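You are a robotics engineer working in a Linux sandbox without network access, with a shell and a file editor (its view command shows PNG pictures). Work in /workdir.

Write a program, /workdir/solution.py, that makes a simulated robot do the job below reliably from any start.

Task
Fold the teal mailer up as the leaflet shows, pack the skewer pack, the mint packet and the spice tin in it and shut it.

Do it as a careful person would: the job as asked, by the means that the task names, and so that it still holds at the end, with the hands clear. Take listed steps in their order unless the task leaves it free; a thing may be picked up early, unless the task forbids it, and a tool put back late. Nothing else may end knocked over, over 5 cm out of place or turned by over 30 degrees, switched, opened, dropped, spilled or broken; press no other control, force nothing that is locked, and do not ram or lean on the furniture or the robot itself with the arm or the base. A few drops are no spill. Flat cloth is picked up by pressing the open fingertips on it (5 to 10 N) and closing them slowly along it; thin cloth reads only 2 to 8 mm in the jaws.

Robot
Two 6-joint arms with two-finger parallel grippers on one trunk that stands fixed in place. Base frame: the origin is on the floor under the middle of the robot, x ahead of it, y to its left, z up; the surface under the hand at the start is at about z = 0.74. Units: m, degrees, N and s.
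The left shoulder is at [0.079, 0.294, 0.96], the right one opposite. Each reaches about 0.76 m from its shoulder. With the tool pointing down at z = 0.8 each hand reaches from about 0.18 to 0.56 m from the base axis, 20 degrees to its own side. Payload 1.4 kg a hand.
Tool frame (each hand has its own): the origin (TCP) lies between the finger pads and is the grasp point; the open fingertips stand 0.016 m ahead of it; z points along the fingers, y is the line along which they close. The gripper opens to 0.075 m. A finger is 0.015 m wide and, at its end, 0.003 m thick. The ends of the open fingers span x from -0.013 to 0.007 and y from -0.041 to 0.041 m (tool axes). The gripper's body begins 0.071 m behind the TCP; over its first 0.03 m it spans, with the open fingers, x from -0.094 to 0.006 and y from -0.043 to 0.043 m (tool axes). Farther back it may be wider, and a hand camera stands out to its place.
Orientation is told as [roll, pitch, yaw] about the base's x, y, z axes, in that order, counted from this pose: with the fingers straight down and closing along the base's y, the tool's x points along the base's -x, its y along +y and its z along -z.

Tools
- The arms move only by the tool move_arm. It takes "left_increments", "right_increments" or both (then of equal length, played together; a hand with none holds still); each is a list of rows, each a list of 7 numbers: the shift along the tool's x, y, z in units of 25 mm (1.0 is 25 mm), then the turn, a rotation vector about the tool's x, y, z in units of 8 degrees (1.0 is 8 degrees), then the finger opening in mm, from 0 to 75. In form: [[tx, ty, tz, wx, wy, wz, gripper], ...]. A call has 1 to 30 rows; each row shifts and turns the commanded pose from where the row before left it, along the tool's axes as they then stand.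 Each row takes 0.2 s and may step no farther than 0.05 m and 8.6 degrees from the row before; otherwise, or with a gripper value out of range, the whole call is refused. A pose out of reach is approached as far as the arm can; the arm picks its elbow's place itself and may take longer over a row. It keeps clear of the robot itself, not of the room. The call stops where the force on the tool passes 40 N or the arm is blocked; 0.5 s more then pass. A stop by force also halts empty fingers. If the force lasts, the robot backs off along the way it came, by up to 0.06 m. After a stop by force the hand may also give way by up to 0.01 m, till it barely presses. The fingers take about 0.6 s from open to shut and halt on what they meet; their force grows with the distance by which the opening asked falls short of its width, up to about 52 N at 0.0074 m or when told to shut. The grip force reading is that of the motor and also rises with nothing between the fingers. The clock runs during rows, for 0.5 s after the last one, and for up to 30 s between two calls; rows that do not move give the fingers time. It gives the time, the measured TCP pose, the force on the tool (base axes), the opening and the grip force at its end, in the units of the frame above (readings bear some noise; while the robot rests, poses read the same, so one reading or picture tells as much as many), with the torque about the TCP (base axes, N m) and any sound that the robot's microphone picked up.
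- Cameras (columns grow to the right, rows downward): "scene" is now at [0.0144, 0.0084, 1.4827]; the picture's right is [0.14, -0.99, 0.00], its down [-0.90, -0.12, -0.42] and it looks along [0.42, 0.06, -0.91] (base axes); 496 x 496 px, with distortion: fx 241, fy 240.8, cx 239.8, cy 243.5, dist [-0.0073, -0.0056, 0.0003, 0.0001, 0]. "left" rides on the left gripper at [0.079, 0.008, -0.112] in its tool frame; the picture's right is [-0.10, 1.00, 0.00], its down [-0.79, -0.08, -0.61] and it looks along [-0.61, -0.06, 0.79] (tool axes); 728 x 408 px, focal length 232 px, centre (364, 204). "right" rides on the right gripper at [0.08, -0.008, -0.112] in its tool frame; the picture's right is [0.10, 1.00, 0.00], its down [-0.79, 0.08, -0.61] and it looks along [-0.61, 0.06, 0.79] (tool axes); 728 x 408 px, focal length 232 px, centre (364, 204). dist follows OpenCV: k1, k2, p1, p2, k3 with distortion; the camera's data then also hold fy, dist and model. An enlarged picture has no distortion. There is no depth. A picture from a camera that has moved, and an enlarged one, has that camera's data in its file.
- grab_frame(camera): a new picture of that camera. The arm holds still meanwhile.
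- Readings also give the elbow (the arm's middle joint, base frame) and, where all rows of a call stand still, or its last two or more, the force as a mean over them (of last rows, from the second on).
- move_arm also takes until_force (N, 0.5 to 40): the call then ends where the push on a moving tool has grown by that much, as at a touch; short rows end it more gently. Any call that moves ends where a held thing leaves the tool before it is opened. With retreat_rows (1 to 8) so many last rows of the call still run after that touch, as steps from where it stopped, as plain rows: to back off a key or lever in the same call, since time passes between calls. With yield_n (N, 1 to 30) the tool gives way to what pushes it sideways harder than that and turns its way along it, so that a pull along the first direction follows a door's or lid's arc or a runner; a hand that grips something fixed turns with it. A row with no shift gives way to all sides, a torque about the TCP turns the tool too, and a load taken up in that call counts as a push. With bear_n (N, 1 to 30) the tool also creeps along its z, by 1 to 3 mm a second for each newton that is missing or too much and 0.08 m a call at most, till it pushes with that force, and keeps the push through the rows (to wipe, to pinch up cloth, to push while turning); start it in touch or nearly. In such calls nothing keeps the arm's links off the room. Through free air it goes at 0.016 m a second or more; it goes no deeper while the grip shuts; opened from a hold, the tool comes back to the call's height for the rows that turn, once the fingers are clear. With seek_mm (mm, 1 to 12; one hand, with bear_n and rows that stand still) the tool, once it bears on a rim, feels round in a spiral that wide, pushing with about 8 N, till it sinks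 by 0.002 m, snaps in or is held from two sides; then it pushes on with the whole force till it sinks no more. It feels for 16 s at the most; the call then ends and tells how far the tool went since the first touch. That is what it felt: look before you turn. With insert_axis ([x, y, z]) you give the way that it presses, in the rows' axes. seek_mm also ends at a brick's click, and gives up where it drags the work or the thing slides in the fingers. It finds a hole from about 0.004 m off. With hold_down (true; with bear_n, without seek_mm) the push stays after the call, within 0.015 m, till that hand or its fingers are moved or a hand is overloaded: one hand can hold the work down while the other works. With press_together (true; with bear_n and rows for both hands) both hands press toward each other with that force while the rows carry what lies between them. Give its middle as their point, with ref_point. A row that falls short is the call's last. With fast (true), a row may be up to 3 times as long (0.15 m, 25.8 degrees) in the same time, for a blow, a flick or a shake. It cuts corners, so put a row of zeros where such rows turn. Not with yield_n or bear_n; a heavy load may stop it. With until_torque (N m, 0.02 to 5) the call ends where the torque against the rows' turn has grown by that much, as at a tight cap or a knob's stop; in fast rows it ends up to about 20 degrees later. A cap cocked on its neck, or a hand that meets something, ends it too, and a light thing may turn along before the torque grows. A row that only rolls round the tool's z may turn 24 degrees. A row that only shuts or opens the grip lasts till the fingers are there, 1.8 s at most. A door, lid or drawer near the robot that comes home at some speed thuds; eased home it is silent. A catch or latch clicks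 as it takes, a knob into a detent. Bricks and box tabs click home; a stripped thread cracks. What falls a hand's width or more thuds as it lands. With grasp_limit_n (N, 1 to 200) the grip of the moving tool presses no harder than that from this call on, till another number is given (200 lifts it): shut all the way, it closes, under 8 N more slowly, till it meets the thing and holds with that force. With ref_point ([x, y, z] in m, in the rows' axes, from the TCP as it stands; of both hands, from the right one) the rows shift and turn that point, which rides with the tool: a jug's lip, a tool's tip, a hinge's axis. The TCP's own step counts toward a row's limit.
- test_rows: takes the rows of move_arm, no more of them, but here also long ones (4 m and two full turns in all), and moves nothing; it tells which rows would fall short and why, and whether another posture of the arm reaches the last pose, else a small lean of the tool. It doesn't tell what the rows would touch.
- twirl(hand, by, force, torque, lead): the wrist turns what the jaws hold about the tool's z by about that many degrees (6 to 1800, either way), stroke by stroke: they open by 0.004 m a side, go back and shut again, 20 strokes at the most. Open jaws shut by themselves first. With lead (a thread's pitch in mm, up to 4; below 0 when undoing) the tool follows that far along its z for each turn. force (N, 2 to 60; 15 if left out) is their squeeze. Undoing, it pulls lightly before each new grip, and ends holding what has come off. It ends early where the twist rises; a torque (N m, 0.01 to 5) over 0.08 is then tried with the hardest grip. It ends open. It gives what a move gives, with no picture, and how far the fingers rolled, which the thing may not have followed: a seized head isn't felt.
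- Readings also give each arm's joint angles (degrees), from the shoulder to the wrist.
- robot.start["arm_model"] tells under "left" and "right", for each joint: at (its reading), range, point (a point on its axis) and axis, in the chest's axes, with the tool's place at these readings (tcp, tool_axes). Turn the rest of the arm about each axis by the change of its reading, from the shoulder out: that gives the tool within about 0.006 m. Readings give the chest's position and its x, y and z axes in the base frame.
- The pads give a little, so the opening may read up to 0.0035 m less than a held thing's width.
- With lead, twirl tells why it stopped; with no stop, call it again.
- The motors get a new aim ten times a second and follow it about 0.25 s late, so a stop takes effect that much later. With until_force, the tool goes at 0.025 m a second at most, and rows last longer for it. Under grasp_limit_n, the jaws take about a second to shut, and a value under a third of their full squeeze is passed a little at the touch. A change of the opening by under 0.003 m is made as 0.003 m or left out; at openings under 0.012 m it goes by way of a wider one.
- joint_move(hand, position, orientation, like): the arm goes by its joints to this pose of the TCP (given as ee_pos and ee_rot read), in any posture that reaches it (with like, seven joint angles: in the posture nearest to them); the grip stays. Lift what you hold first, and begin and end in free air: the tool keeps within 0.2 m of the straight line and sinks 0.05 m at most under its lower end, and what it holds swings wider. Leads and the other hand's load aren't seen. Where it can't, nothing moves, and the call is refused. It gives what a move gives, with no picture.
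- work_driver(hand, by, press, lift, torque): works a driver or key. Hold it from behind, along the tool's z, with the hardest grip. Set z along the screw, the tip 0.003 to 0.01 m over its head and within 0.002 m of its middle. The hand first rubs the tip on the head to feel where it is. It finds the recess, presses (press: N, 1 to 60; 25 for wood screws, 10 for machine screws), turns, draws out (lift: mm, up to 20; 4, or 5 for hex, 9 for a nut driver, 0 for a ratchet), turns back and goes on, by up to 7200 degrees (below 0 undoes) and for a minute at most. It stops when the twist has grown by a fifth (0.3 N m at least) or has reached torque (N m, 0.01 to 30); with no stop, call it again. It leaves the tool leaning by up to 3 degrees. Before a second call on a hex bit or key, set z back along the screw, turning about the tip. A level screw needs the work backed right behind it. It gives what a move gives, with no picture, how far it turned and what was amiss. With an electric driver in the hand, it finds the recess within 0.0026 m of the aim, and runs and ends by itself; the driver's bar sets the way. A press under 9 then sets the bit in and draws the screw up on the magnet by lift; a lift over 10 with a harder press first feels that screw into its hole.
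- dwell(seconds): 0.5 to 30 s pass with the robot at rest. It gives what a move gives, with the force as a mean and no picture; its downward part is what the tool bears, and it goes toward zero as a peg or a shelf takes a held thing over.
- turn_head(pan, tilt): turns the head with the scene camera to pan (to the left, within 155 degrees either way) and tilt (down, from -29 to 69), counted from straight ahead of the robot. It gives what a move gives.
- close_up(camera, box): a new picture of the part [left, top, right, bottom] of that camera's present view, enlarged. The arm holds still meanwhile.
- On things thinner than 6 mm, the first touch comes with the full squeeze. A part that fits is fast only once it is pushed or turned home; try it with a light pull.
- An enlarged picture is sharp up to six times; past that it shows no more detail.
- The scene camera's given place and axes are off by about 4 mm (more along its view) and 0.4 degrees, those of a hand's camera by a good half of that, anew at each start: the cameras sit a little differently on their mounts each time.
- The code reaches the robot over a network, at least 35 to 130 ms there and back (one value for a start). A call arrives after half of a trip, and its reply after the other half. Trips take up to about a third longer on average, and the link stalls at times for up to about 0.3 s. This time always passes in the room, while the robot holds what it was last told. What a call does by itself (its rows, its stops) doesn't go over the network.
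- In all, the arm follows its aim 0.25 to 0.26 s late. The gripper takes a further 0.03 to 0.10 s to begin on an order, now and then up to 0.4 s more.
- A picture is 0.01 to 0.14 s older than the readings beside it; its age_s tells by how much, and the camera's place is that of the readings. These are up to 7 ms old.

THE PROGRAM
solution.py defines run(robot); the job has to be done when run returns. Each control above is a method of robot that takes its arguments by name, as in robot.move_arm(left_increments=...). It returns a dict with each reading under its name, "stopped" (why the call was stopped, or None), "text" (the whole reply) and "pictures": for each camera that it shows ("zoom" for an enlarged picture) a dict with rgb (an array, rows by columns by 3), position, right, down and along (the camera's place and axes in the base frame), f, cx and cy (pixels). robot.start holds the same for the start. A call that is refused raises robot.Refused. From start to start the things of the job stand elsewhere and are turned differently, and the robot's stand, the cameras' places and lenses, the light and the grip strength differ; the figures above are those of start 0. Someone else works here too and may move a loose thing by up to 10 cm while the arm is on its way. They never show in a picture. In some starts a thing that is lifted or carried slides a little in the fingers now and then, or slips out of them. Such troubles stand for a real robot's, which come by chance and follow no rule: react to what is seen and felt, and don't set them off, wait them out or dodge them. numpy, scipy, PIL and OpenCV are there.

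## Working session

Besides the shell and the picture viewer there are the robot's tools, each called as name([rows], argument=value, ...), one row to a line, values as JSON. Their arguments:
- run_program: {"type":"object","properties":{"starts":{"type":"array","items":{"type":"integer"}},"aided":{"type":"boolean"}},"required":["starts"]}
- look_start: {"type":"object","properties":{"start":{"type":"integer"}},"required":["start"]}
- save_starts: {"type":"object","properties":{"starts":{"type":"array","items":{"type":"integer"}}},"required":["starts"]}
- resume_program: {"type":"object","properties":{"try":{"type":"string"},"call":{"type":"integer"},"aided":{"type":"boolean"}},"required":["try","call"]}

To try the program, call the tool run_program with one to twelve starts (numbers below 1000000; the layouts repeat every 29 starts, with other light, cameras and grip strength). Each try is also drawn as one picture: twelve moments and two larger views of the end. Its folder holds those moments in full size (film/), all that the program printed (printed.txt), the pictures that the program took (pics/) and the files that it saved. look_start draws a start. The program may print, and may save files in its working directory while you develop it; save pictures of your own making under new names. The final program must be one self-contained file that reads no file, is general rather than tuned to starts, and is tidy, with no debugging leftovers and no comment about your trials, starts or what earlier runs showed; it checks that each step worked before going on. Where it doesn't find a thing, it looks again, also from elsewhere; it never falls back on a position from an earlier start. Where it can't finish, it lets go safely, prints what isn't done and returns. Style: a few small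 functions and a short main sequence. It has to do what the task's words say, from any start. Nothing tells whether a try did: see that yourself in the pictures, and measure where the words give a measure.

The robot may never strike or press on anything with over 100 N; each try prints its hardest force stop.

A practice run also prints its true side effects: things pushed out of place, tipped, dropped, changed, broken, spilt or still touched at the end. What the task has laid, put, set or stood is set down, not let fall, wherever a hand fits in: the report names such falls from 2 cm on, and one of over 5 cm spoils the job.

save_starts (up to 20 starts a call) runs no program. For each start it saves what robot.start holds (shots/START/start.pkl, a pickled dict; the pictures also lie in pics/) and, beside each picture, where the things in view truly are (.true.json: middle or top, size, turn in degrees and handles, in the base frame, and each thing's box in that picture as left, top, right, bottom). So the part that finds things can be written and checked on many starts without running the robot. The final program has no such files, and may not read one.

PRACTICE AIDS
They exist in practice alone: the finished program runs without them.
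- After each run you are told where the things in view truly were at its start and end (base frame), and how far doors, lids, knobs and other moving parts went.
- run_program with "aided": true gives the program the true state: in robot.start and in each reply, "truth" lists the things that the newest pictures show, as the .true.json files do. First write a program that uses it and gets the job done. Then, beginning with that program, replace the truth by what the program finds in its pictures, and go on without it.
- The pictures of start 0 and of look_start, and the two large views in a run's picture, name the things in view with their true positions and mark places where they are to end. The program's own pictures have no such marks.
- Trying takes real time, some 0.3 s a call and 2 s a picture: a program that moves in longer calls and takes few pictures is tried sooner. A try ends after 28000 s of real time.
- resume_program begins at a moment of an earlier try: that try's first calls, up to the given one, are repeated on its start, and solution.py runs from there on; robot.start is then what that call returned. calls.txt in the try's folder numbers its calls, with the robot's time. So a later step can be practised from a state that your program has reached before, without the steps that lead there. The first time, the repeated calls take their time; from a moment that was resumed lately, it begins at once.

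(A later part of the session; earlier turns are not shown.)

```bash
cd /workdir && ls && wc -l src/* dev/*.py
```

```text
__pycache__
b.sh
dev
dev_mech_backup
mont.py
pics
runs
shots
solution.py
src
start0
v.sh
   123 src/1_geometry.py
   196 src/2_arms.py
   122 src/3_mailer.py
   183 src/4_vision.py
    19 dev/an1.py
    11 dev/an10.py
     9 dev/an11.py
     6 dev/an12.py
    15 dev/an2.py
    15 dev/an3.py
    41 dev/an4.py
    27 dev/an5.py
    14 dev/an6.py
    12 dev/an7.py
     7 dev/an8.py
    15 dev/an9.py
   115 dev/arm.py
    39 dev/box.py
    22 dev/c1.py
    26 dev/e1.py
    36 dev/e10.py
    37 dev/e11.py
    18 dev/e12.py
    13 dev/e13.py
    14 dev/e2.py
    22 dev/e3.py
    31 dev/e4.py
    29 dev/e5.py
    19 dev/e6.py
    14 dev/e7.py
    26 dev/e8.py
    20 dev/e9.py
   224 dev/fold.py
    31 dev/geo.py
    32 dev/geo2.py
    56 dev/kin.py
    55 dev/lab.py
    27 dev/leaf.py
     3 dev/m1.py
    87 dev/mock.py
    91 dev/mock2.py
    24 dev/p1.py
    11 dev/p2.py
     8 dev/p3.py
    12 dev/p4.py
    20 dev/p5.py
    14 dev/p6.py
    16 dev/p7.py
    63 dev/plan.py
    28 dev/t1.py
    12 dev/t2.py
    40 dev/t3.py
    23 dev/t4.py
    28 dev/top.py
    25 dev/vis.py
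  2226 total
```

```bash
cd /workdir && cat src/1_geometry.py src/2_arms.py
```

```text
"""Folds the teal mailer, packs the three goods in it and shuts it.

Lengths are in mm, forces in N, angles in degrees (joints and rotation vectors in radians). Poses are 4 x 4 matrices
in the base frame. The mailer's own axes, from the middle of its base: u toward the lid, v to the left, h up.
"""
import re
from functools import partial

import cv2
import numpy as np
from scipy.optimize import least_squares
from scipy.spatial import cKDTree
from scipy.spatial.transform import Rotation

TABLE = 740.0
UP = np.array([0.0, 0.0, 1.0])
NONE = np.zeros(3)
TIP = np.array([0.0, 0.0, 16.0])


class Trouble(Exception):
    """A move or a check has failed."""


def expect(condition, complaint):
    if not condition:
        raise Trouble(complaint)


# ---------------------------------------------------------------- geometry

def sin(degrees):
    return np.sin(np.radians(degrees))


def cos(degrees):
    return np.cos(np.radians(degrees))


def level(heading):
    return np.array([cos(heading), sin(heading), 0.0])


def bearing(vector):
    return np.degrees(np.arctan2(vector[1], vector[0]))


def wrapped(angle, period=360):
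    return (angle + period / 2) % period - period / 2


def turning(vector):
    return cv2.Rodrigues(np.array(vector, float))[0]


def turn_of(axes):
    return Rotation.from_matrix(axes).as_rotvec()


def frame(origin, axes=np.eye(3)):
    pose = np.eye(4)
    pose[:3, :3], pose[:3, 3] = axes, origin
    return pose


def hinged(point, vector):
    """The turn by a rotation vector about a point."""
    axes = turning(vector)
    return frame(point - axes @ point, axes)


def nudge(six):
    return frame(six[:3], turning(six[3:]))


def carry(pose, points):
    return np.asarray(points, float) @ pose[:3, :3].T + pose[:3, 3]


def seen_from(pose, points):
    return (np.asarray(points, float) - pose[:3, 3]) @ pose[:3, :3]


def shifted(pose, by):
    return frame(pose[:3, 3] + by, pose[:3, :3])


def drawn_back(pose, by):
    return shifted(pose, -by * pose[:3, 2])


def step_between(a, b):
    """Shift and rotation vector from pose a to pose b, in a's axes."""
    return seen_from(a, b[:3, 3]), turn_of(a[:3, :3].T @ b[:3, :3])


def line(a, b, step, turn, least=1):
    """Poses from a (left out) to b, at most step and turn apart."""
    shift, vector = step_between(a, b)
    count = int(np.ceil(max(least, np.linalg.norm(shift) / step, np.degrees(np.linalg.norm(vector)) / turn)))
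    return [a @ nudge(np.r_[shift, vector] * i / count) for i in range(1, count + 1)]


def tool(point, along, camera, tip=TIP):
    """The pose with the tool's point `tip` at `point`, the fingers along `along`, the camera's side toward `camera`."""
    z = np.array(along, float) / np.linalg.norm(along)
    x = np.array(camera, float) - z * (z @ camera)
    x /= np.linalg.norm(x)
    axes = np.array([x, np.cross(z, x), z]).T
    return frame(point - axes @ tip, axes)


def leaning(heading, tilt, roll):
    """Finger and camera directions of a hand tilted from straight down toward `heading`; at no roll the camera trails."""
    ahead = level(heading)
    trailing = -cos(tilt) * ahead - sin(tilt) * UP
    return sin(tilt) * ahead - cos(tilt) * UP, cos(roll) * trailing + sin(roll) * level(heading + 90)


def sided(side, heading, tilt, roll):
    """A lean given for the left hand (side 1), mirrored for the right one (side -1)."""
    return side * heading, tilt, side * roll


# ---------------------------------------------------------------- arms

JOINTS = [0, 1, 3, 4, 5, 6]
FRICTION = np.radians([[0.32, 1.0, 0.65, 1.2, 0.9, 0.9], [-0.52, -1.2, -1.15, -1.0, -1.1, -1.2]])  # lag, either way
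STIFFNESS = np.array([80e3, 80e3, 80e3, 10e3, 10e3, 10e3])  # N mm a radian
MARGIN = np.radians([[3], [-3]])


class Arm:
    """One soft arm. It truly stands at its joint readings plus `offsets`, and it is led by its joints: the order
    runs ahead of the aim by the joints' friction and by the give that makes the wanted push.

    A route is a list of (joints, opening, push)."""

    def __init__(self, rig, name):
        self.rig, self.name, self.side = rig, name, 1 if name == 'left' else -1
        model, chest = rig.reply['arm_model'][name], 1000 * np.array(rig.reply['chest position'])
        self.zero, self.limits = np.radians(model['at'])[JOINTS], np.radians(model['range'])[JOINTS].T
        self.pivots = 1000 * np.array(model['point'])[JOINTS] + chest
        self.axes = np.array([axis / np.linalg.norm(axis) for axis in np.array(model['axis'])[JOINTS]])
        self.tool = frame(1000 * np.array(model['tcp']) + chest, turning(turn_of(np.array(model['tool_axes']).T)))
        self.offsets, self.friction, self.width = np.zeros(6), FRICTION.copy(), self.opening
        self.reset(rig.reply)

    def reset(self, reply):
        axes = Rotation.from_euler('xyz', reply[self.name + '_ee_rot'], degrees=True).as_matrix() * [-1, 1, -1]
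        self.order = frame(1000 * np.array(reply[self.name + '_ee_pos']), axes)
        self.aim, self.sent, self.push = self.joints, self.joints, NONE
        self.drift, self.extra = np.zeros(6), np.zeros(6)

    @property
    def joints(self):
        return np.radians(self.rig.reply[self.name + '_joint angles'])[JOINTS]

    @property
    def opening(self):
        return 1000 * self.rig.reply[self.name + '_width']

    @property
    def pose(self):
        return self.forward(self.joints + self.offsets)[0]

    @property
    def goal(self):
        return self.forward(self.aim + self.offsets)[0]

    def forward(self, joints, point=NONE):
        """The tool's pose, and the Jacobian of one of its points."""
        link, axes, pivots = np.eye(4), [], []
        for axis, pivot, angle in zip(self.axes, self.pivots, joints - self.zero):
            axes.append(link[:3, :3] @ axis)
            pivots.append(carry(link, pivot))
            link = link @ hinged(pivot, axis * angle)
        pose = link @ self.tool
        return pose, np.hstack([np.cross(axes, carry(pose, point) - pivots), axes]).T

    def solve(self, pose, joints, slack=25):
        """Joints that put the fingertips where `pose` has them, with the hand turned at most `slack` off it."""
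        low, high = self.limits + MARGIN
        joints, weight = np.clip(joints, low, high), np.array([1, 1, 1, 10, 10, 10])
        for _ in range(60):
            now, jacobian = self.forward(joints + self.offsets, TIP)
            miss = np.r_[carry(pose, TIP) - carry(now, TIP), turn_of(pose[:3, :3] @ now[:3, :3].T)]
            jacobian *= weight[:, None]
            for _ in range(2):
                step = np.linalg.solve(jacobian.T @ jacobian + 0.1 * np.eye(6), jacobian.T @ (miss * weight))
                jacobian[:, ((joints <= low) & (step < 0)) | ((joints >= high) & (step > 0))] = 0
            if np.abs(step).max() < 1e-4:
                break
            joints = np.clip(joints + step * min(1, 0.2 / np.abs(step).max()), low, high)
        expect(np.linalg.norm(miss[:3]) < 1 and np.linalg.norm(miss[3:]) < np.radians(slack), 'a pose is out of reach')
        return joints

    def rows(self, joints, width, push):
        """Take up a new aim; gives the pose to order for it."""
        self.drift = np.clip(self.drift + (joints - self.aim) / np.radians(0.05), -1, 1)
        self.aim, self.width, self.push = joints, width, push
        lead = np.where(self.drift > 0, self.friction[0], -self.friction[1]) * self.drift
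        give = self.forward(joints)[1][:3].T @ push / STIFFNESS
        self.sent = np.clip(joints + lead + give + self.extra, *(self.limits + MARGIN / 4))
        return self.forward(self.sent)[0]

    def route(self, *poses, width=None, push=NONE, step=40, turn=8):
        last, joints, route = self.goal, self.aim, []
        self.extra = np.zeros(6)
        for pose in poses:
            for between in line(last, pose, step, turn):
                joints = self.solve(between, joints)
                route.append((joints, self.width if width is None else width, push))
            last = pose
        return route

    def stay(self, push=None, width=None, rows=1):
        """A route that only changes the push or the opening."""
        return [(self.aim, self.width if width is None else width, self.push if push is None else push)] * rows

    def play(self, route):
        self.rig.play({self: route})

    def go(self, *poses, **how):
        self.play(self.route(*poses, **how))

    def reach(self, *poses, step=25, **how):
        """Go, and work off what friction leaves of the way."""
        before = self.joints
        self.go(*poses, step=step, turn=6, **how)
        for _ in range(4):
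            short, moved, before = self.aim - self.joints, self.joints - before, self.joints
            for j in np.flatnonzero((np.abs(self.drift) == 1) & (np.maximum(moved * self.drift, short * self.drift) > 0.002)):
                way = int(self.drift[j] < 0)
                self.friction[way, j] = FRICTION[way, j] + np.clip(self.sent[j] - before[j] - FRICTION[way, j], -0.025, 0.025)
            shift, vector = step_between(self.pose, self.goal)
            if np.linalg.norm(shift) < 1.2 and np.linalg.norm(vector) < 0.014:
                break
            self.drift = np.where(np.abs(short) > 0.0015, np.sign(short), self.drift)
            self.play(self.stay())

    def insist(self, gain=0.9, rows=1):
        """Lean harder where a load keeps the hand from its aim."""
        self.extra = np.clip(self.extra + gain * (self.aim - self.joints), -0.1, 0.1)
        self.play(self.stay(rows=rows))

    def follow(self, keys, aim, steps, burst=30, gain=0):
        """Move through key rows of numbers; aim(*row) gives (pose, opening, push) for any row between them."""
        route, joints, keys = [], self.aim, np.array(keys, float)
        for a, b in zip(keys, keys[1:]):
            for row in np.linspace(a, b, int((np.abs(b - a) / steps).max()) + 2)[1:]:
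                pose, width, push = aim(*row)
                joints = self.solve(pose, joints)
                route.append((joints, width, push))
        self.extra = np.zeros(6)
        for i in range(0, len(route), burst):
            self.play(route[i:i + burst])
            self.extra = np.clip(self.extra + gain * (self.aim - self.joints), -0.1, 0.1)


class Rig:
    """Both arms, and the robot's latest reply."""

    def __init__(self, robot):
        self.robot, self.reply, self.heard = robot, robot.start, ''
        self.left, self.right = self.arms = Arm(self, 'left'), Arm(self, 'right')

    def hands(self, side):
        """The hand of that side, and the other one."""
        return self.arms[::side]

    def call(self, control, **arguments):
        try:
            return getattr(self.robot, control)(**arguments)
        except self.robot.Refused as refusal:
            raise Trouble(f'{control} was refused: {refusal}') from refusal

    def move(self, control, **arguments):
        self.reply = self.call(control, **arguments)
        self.heard += ''.join(str(value) for key, value in self.reply.items() if 'sound' in key)
        return self.reply

    def wait(self, seconds):
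        self.move('dwell', seconds=seconds)

    def play(self, routes):
        """Play routes of one or both arms together."""
        rows, source = {arm: [] for arm in routes}, []
        for i in range(max(map(len, routes.values()))):
            orders = {arm: arm.rows(*route[min(i, len(route) - 1)]) for arm, route in routes.items()}
            count = max(len(line(arm.order, order, 48, 8.4)) for arm, order in orders.items())
            source += [i] * count
            for arm, order in orders.items():
                for pose in line(arm.order, order, 48, 8.4, count):
                    shift, vector = step_between(arm.order, pose)
                    rows[arm].append([*(shift / 25).tolist(), *(np.degrees(vector) / 8).tolist(), float(arm.width)])
                    arm.order = pose
        for first in range(0, len(source), 30):
            reply = self.move('move_arm', **{arm.name + '_increments': rows[arm][first:first + 30] for arm in rows})
            stop = reply['stopped'] or ', '.join(key for key in reply if 'reach' in key)
            if stop:
                again = {arm: arm.stay() for arm in self.arms}
                self.relax()
                expect('left the tool' in stop, f'the arm stopped: {stop}')
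                done = source[min(first + int(re.search(r'row (\d+)', stop)[1]), len(source)) - 1]
                self.play({**again, **{arm: route[done:] or route[-1:] for arm, route in routes.items()}})
                return

    def relax(self):
        """Order both arms to where they are."""
        for arm in self.arms:
            reply = self.reply
            try:
                self.move('joint_move', hand=arm.name, position=reply[arm.name + '_ee_pos'],
                          orientation=reply[arm.name + '_ee_rot'], like=reply[arm.name + '_joint angles'])
            except Trouble as trouble:
                print(trouble)
            arm.reset(reply)
```

```bash
cd /workdir && cat src/3_mailer.py src/4_vision.py; cat dev/c1.py
```

```text
# ---------------------------------------------------------------- the mailer

CARD = 3.0


class Panel:
    """A stiff part of the blank: its corners (u, v) when flat, and the crease on which it hangs from its parent."""

    def __init__(self, parent, crease, corners):
        self.parent, self.corners = parent, np.array(corners, float)
        self.pivot = np.array([*crease, CARD / 2])
        self.axis = np.cross(self.pivot * [1, 1, 0], UP) / max(np.hypot(*crease), 1)
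        self.rim, self.outward = outline(self.corners)
        normals = np.unique(self.outward.round(6), axis=0)
        self.sides = np.c_[normals, -(self.corners @ normals.T).max(0)]

    def covers(self, points):
        return (points[:, :2] @ self.sides[:, :2].T + self.sides[:, 2]).max(1) <= 0


def outline(corners, spacing=3.0):
    """Points along a convex polygon, and their outward normals."""
    points, normals = [], []
    for a, b in zip(corners, np.roll(corners, -1, 0)):
        length = np.linalg.norm(b - a)
        count = int(length / spacing) + 1
        normal = np.array([b[1] - a[1], a[0] - b[0]]) / length
        points += list(a + np.outer(np.arange(count) + 0.5, b - a) / count)
        normals += [normal * np.sign(normal @ (a - corners.mean(0)))] * count
    return np.array(points), np.array(normals)


def lay_out_blank():
    def both(half):
        return half + [(u, -v) for u, v in half[::-1]]

    panels = {
        'base': Panel(None, (0, 0), both([(-61.5, 103), (61.5, 103)])),
        'front': Panel('base', (-61.5, 0), both([(-131.5, 100), (-61.5, 100)])),
        'back': Panel('base', (61.5, 0), both([(61.5, 100), (131.5, 100)])),
        'lid': Panel('back', (131.5, 0), both([(131.5, 91.5), (252, 91.5)])),
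        'tuck': Panel('lid', (252, 0), both([(252, 87.5), (300, 87.5), (310, 83), (316, 76), (318, 67)]))}
    wing = [(135, 91.5), (138, 103), (142, 112), (149, 122), (160, 135), (175, 146.5), (187, 153.5), (224, 153.5), (247, 91.5)]
    for side in (1, -1):
        for name, parent, corners in (
                ('front ear', 'front', [(-64, 100), (-129.5, 100), (-128, 132), (-113, 157), (-64, 157)]),
                ('back ear', 'back', [(64, 100), (129.5, 100), (128, 132), (113, 157), (64, 157)]),
                ('wing', 'lid', wing),
                ('outer', 'base', [(-63, 103), (-63, 174), (63, 174), (63, 103)]),
                ('top', ('outer', side), [(-59, 174), (-59, 181), (59, 181), (59, 174)]),
                ('inner', ('top', side), [(-58.5, 181), (-56, 249), (56, 249), (58.5, 181)])):
            panels[name, side] = Panel(parent, (0, side * corners[0][1]), [(u, side * v) for u, v in corners])
    return panels


PANELS = lay_out_blank()
for panel in PANELS.values():
    panel.creased = np.any([other.covers(panel.rim + panel.outward) for other in PANELS.values()], 0)


class Mailer:
    """Where the mailer stands (x, y, heading of u) and how far each panel is folded."""

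    def __init__(self, place, angles=None):
        self.place, self.angles = np.array(place, float), angles or dict.fromkeys(PANELS, 0.0)
        self.frames = {'base': frame([*place[:2], TABLE], turning(np.radians(place[2]) * UP))}

    def bent(self, angles):
        return Mailer(self.place, {**self.angles, **angles})

    def moved(self, place):
        return Mailer(place, self.angles)

    def frame(self, name):
        if name not in self.frames:
            panel = PANELS[name]
            self.frames[name] = self.frame(panel.parent) @ hinged(panel.pivot, np.radians(self.angles[name]) * panel.axis)
        return self.frames[name]

    def point(self, point, name='base'):
        """A point of the flat blank, as the named panel carries it."""
        return carry(self.frame(name), point)

    def way(self, direction, name='base'):
        return self.frame(name)[:3, :3] @ np.array(direction, float)

    def local(self, point):
        return seen_from(self.frames['base'], point)

    def tool(self, point, along, camera, tip=TIP, name='base'):
        return self.frame(name) @ tool(np.array(point, float), along, camera, tip)

    def hand(self, point, lean, tip=TIP):
        return self.tool(point, *leaning(*lean), tip)

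    def first_hit(self, eye, points):
        """How far along the way from the eye to each point the first panel lies (1 at the point)."""
        first = np.full(len(points), np.inf)
        for name, panel in PANELS.items():
            start, ends = seen_from(self.frame(name), eye), seen_from(self.frame(name), points)
            share = (start[2] - CARD / 2) / (start[2] - ends[:, 2] + 1e-9)
            hit = panel.covers(start + share[:, None] * (ends - start)) & (share > 0)
            first[hit] = np.minimum(first, share)[hit]
        return first

    def rims(self, eye, inset=0.0, along=0.0):
        """Points along the panels' rims, on the faces that look toward the eye."""
        points = []
        for name, panel in PANELS.items():
            face = CARD * (seen_from(self.frame(name), eye)[2] > CARD / 2)
            rim = panel.rim + panel.outward @ [[-inset, along], [-along, -inset]]
            points.append(self.point(np.c_[rim, np.full(len(rim), face)], name))
        return np.vstack(points)

    def rims_in_sight(self, eye):
        """Which rim points show: cut edges that nothing hides, and creases against the table."""
        creased = np.concatenate([panel.creased for panel in PANELS.values()])
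        shown = self.first_hit(eye, self.rims(eye, 1.0)) > 0.996
        shown[creased & shown] = np.isinf(self.first_hit(eye, self.rims(eye, -4.0)[creased & shown]))
        return shown


# ---------------------------------------------------------------- pictures

CELL = 4.0
CHART = np.stack(np.meshgrid(np.arange(100, 900, CELL), np.arange(-760, 760, CELL), TABLE, indexing='ij'), -1)[:, :, 0]


def cells(points):
    """(column, row) of points on the chart of the table."""
    return ((np.asarray(points)[..., :2] - CHART[0, 0, :2]) / CELL)[..., ::-1]


def stencil(polygons):
    chart = np.zeros(CHART.shape[:2], np.uint8)
    for polygon in polygons:
        cv2.fillPoly(chart, [np.int32(8 * cells(polygon))], 1, shift=3)
    return chart


def sample(image, pixels):
    pixels = np.float32(pixels).reshape(-1, np.shape(pixels)[-2], 2)
    return cv2.remap(np.float32(image), pixels[..., 0], pixels[..., 1], cv2.INTER_LINEAR).squeeze()


def camera_of(picture):
    axes = np.array([picture['right'], picture['down'], picture['along']]).T
    return frame(1000 * np.array(picture['position']), turning(turn_of(axes)))


class View:
    """A picture, its camera, and the edges in it where teal meets wood or the brown cut edge of the card."""

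    def __init__(self, picture, correction=np.zeros(6)):
        self.camera = camera_of(picture) @ nudge(correction)
        self.focal, self.centre = picture['f'], np.array([picture['cx'], picture['cy']]) - 0.5
        self.size = picture['rgb'].shape[1::-1]
        red, green, blue = np.moveaxis(np.log(cv2.GaussianBlur(np.float32(picture['rgb']), (0, 0), 0.7) + 8), -1, 0)
        self.redness, self.yellowness, self.tealness = red - green, green - blue, blue - red
        self.teal = (self.tealness > 0.22) & (self.redness < -0.15)
        self.wood = (self.yellowness > 0.22) & (self.redness > 0.08)
        self.edges, self.normals = self.find_edges()

    def find_edges(self):
        rows, columns = np.nonzero(self.teal > cv2.erode(np.uint8(self.teal), cv2.getStructuringElement(cv2.MORPH_CROSS, (3, 3))))
        slope = np.stack(np.gradient(cv2.GaussianBlur(self.tealness, (0, 0), 1.2))[::-1], -1)[rows, columns]
        steep = np.linalg.norm(slope, axis=1, keepdims=True) + 1e-6
        normals = -slope / steep
        edges = np.c_[columns, rows] + normals * np.minimum((self.tealness[rows, columns, None] - 0.1) / (1.6 * steep), 1.5)
        edges, normals = np.vstack([edges, [[-99, -99]] * 2]), np.vstack([normals, [[1, 0]] * 2])
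        warm = np.min([sample(self.tealness, edges + out * normals) for out in (1, 2.5)], 0) < -0.3
        return edges[warm], normals[warm]

    def pixels(self, points):
        seen = seen_from(self.camera, points)
        return self.centre + self.focal * seen[..., :2] / np.maximum(seen[..., 2:], 1)

    def ground(self, points, height=0.0):
        """Where the sight lines through points meet the level `height` over the table."""
        eye = self.camera[:3, 3]
        return eye + (points - eye) * (TABLE + height - eye[2]) / (points[..., 2:] - eye[2])

    def spots(self, pixels, height=0.0):
        return self.ground(carry(self.camera, np.c_[pixels - self.centre, np.full(len(pixels), self.focal)]), height)

    def chart(self, image):
        return sample(image, self.pixels(CHART))


def corners(box, name):
    flat = PANELS[name].corners
    return box.point(np.c_[flat, np.full(len(flat), CARD / 2)], name)


def match(view, box, gate):
    """Pair the picture's edge points with rim points of the mailer that lie within `gate` pixels and run alike.

    Gives the rim points' numbers, the edge points, the rims' normals and each pair's weight."""
    eye = view.camera[:3, 3]
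    shown = np.flatnonzero(box.rims_in_sight(eye))
    rim, inside = view.pixels(box.rims(eye)[shown]), view.pixels(box.rims(eye, 1.0)[shown])
    normals = (view.pixels(box.rims(eye, 0, 1.0)[shown]) - rim)[:, ::-1] * [1, -1]
    normals *= np.sign((normals * (rim - inside)).sum(1, keepdims=True)) / (np.linalg.norm(normals, axis=1, keepdims=True) + 1e-9)
    reach = gate + 3
    far, nearest = cKDTree(np.c_[rim, reach * normals]).query(np.c_[view.edges, reach * view.normals], distance_upper_bound=reach)
    nearest, edges = nearest[np.isfinite(far)], view.edges[np.isfinite(far)]
    miss = ((rim[nearest] - edges) * normals[nearest]).sum(1)
    return shown[nearest], edges, normals[nearest], 1 / (1 + (2.5 * miss / gate) ** 2)


def explained(view, box, gate=3):
    return match(view, box, gate)[3].sum()


def align(view, state, guess, spread, gates):
    """Fit numbers to the picture's edges. state(numbers) places the view's camera and gives the mailer.

    Gives the numbers and their covariance."""
    numbers, spread = np.array(guess, float), np.array(spread, float)
    for gate in gates:
        rims, edges, normals, weight = match(view, state(numbers), gate)

        def misses(trial):
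            points = state(trial).rims(view.camera[:3, 3])[rims]
            return ((view.pixels(points) - edges) * normals).sum(1)

        now, weight = misses(numbers), weight / gate ** 2
        slopes = np.array([misses(numbers + change) - now for change in np.diag(spread / 1000)]) * 1000
        covariance = np.linalg.inv(slopes * weight @ slopes.T + np.eye(len(spread)))
        numbers -= spread * (covariance @ (slopes * weight @ now + (numbers - guess) / spread))
    state(numbers)
    return numbers, covariance * np.outer(spread, spread)


def rough_place(view, box, turns):
    """The place at which the mailer's outline covers most teal and least wood."""
    score, found = np.pad(view.chart(1.0 * view.teal - view.wood), 80), []
    for turn in turns:
        trial = box.moved(box.place + [0, 0, turn])
        shape = np.float32(stencil([view.ground(corners(trial, name)) for name in PANELS]))
        _, best, _, (column, row) = cv2.minMaxLoc(cv2.matchTemplate(score, shape, cv2.TM_CCORR))
        found.append((best, *(trial.place + [CELL * (row - 80), CELL * (column - 80), 0])))
    return box.moved(max(found)[1:])


def fit_mailer(view, box, loose):
    """Fit the mailer's place, and the angles of the `loose` panels, each within about the degrees given."""
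    def state(numbers):
        return box.moved(numbers[:3]).bent(dict(zip(loose, numbers[3:])))

    numbers, spread = np.r_[box.place, [box.angles[name] for name in loose]], np.r_[20, 20, 8, list(loose.values())]
    numbers = align(view, state, numbers, np.r_[spread[:3], np.minimum(spread[3:], 1)], (12, 8, 5))[0]
    for i in np.flatnonzero(spread[3:] > 3) + 3:
        changes = np.arange(0, 2 * spread[i], 3)
        trials = [(explained(view, state(numbers + change * np.eye(len(numbers))[i])) - 4 * (change / spread[i]) ** 2, change)
                  for change in np.r_[changes, -changes[1:]]]
        numbers[i] += max(trials)[1]
    return state(align(view, state, numbers, np.minimum(spread, 4), (5, 3, 2, 2))[0])


def find_mailer(view, box, loose, turns=range(-30, 31, 6)):
    """The mailer as the view shows it, be it where it was or elsewhere."""
    found, other = fit_mailer(view, box, loose), rough_place(view, box, turns)
    if (np.abs(other.place - found.place) > [12, 12, 6]).any():
        other = fit_mailer(view, other, loose)
        found = other if explained(view, other) > 1.1 * explained(view, found) else found
    return found.moved([*found.place[:2], wrapped(found.place[2])])


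def sight_camera(view, box, guess):
    """The pose from which a hand's camera truly sees the mailer, and its covariance (in the camera's axes)."""
    def state(six):
        view.camera = guess @ nudge(six)
        return box

    covariance = align(view, state, np.zeros(6), [20] * 3 + [0.1] * 3, (60, 45, 30, 20, 12, 8, 5, 3, 2, 2))[1]
    return view.camera, covariance


def calibrate(rig, box, shots):
    """Find the joints' offsets, and the flat blank's place as the arms reckon it, from (arm, joints, view) shots."""
    mounts = [np.linalg.inv(arm.forward(joints)[0]) @ view.camera for arm, joints, view in shots]
    spread = np.r_[5, 5, 1, np.tile([0.06] * 6 + [2.5] * 3 + [0.005] * 3, 2)]
    unsteady = np.diag([1.5] * 3 + [0.005] * 3) ** 2

    def cameras(numbers):
        own = dict(zip(rig.arms, numbers[3:].reshape(2, 12)))
        into_blank = box.frame('base') @ np.linalg.inv(box.moved(box.place + numbers[:3]).frame('base'))
        return [into_blank @ arm.forward(joints + own[arm][:6])[0] @ mount @ nudge(own[arm][6:])
                for (arm, joints, _), mount in zip(shots, mounts)]

    def misses(numbers):
        return np.concatenate([np.linalg.solve(np.linalg.cholesky(covariance + unsteady), np.concatenate(step_between(seen, camera)))
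                               for (seen, covariance), camera in zip(sights, cameras(numbers))] + [numbers / spread])

    numbers = np.zeros(len(spread))
    for _ in range(2):
        sights = [sight_camera(view, box, camera) for (_, _, view), camera in zip(shots, cameras(numbers))]
        fit = least_squares(misses, numbers, x_scale=spread, loss='cauchy', f_scale=2.5, max_nfev=25)
        numbers = fit.x
    expect(np.median(np.abs(fit.fun)) < 1.5, 'the hand cameras do not agree on the blank')
    rig.left.offsets, rig.right.offsets = numbers[3:9], numbers[15:21]
    return box.moved(box.place + numbers[:3])

import pickle
LOOKS = [((300, 170, 200), (-20, 5, 0)), ((420, 150, 140), (-60, 25, 30)), ((410, 150, 140), (-90, 15, 0)), ((450, 220, 140), (0, 35, 0)),
         ((500, 150, 140), (-45, 45, -60)), ((420, 190, 140), (-65, 50, -90)), ((340, 150, 140), (-85, 50, -60)), ((320, 190, 160), (-20, 15, -70)),
         ((330, 200, 140), (-40, 10, 75)), ((540, 200, 150), (-30, 40, 0)),
 ((480, 130, 110), (-80, 44, -20)), ((430, 240, 110), (-90, 8, 90)), ((430, 140, 130), (0, 38, -10)), ((400, 200, 200), (-90, 55, -60)), ((350, 140, 110), (-50, 20, -50)), ((300, 170, 200), (-20, 5, 0))]
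def swing(rig):
    routes = {}
    for a in rig.arms:
        end = a.solve(tool(np.array([310, 300 * a.side, 960.]), *leaning(0, 0, 0)), a.aim); end[0] = -np.radians(68); end[5] = 0
        routes[a] = [(q, 75, NONE) for q in np.linspace(a.aim, end, 14)[1:]]
    rig.play(routes)
def run(robot):
    rig = Rig(robot); out = {'start': robot.start, 'pics': []}
    robot.turn_head(pan=0, tilt=61); swing(rig); rig.wait(0.5)
    out['scene'] = robot.grab_frame(camera='scene')
    out['wide'] = robot.close_up(camera='scene', box=[0, 140, 496, 350])
    out['zooms'] = [robot.close_up(camera='scene', box=b) for b in ([120, 110, 360, 350],)]
    for (x, y, h), lean in LOOKS:
        rig.play({a: a.route(tool(np.array([x, a.side * y, TABLE + h]), *leaning(*sided(a.side, *lean)))) for a in rig.arms})
        rig.wait(1)
        for a in rig.arms: out['pics'].append((a.name, rig.reply, robot.grab_frame(camera=a.name)))
    pickle.dump(out, open('data.pkl', 'wb'))
```

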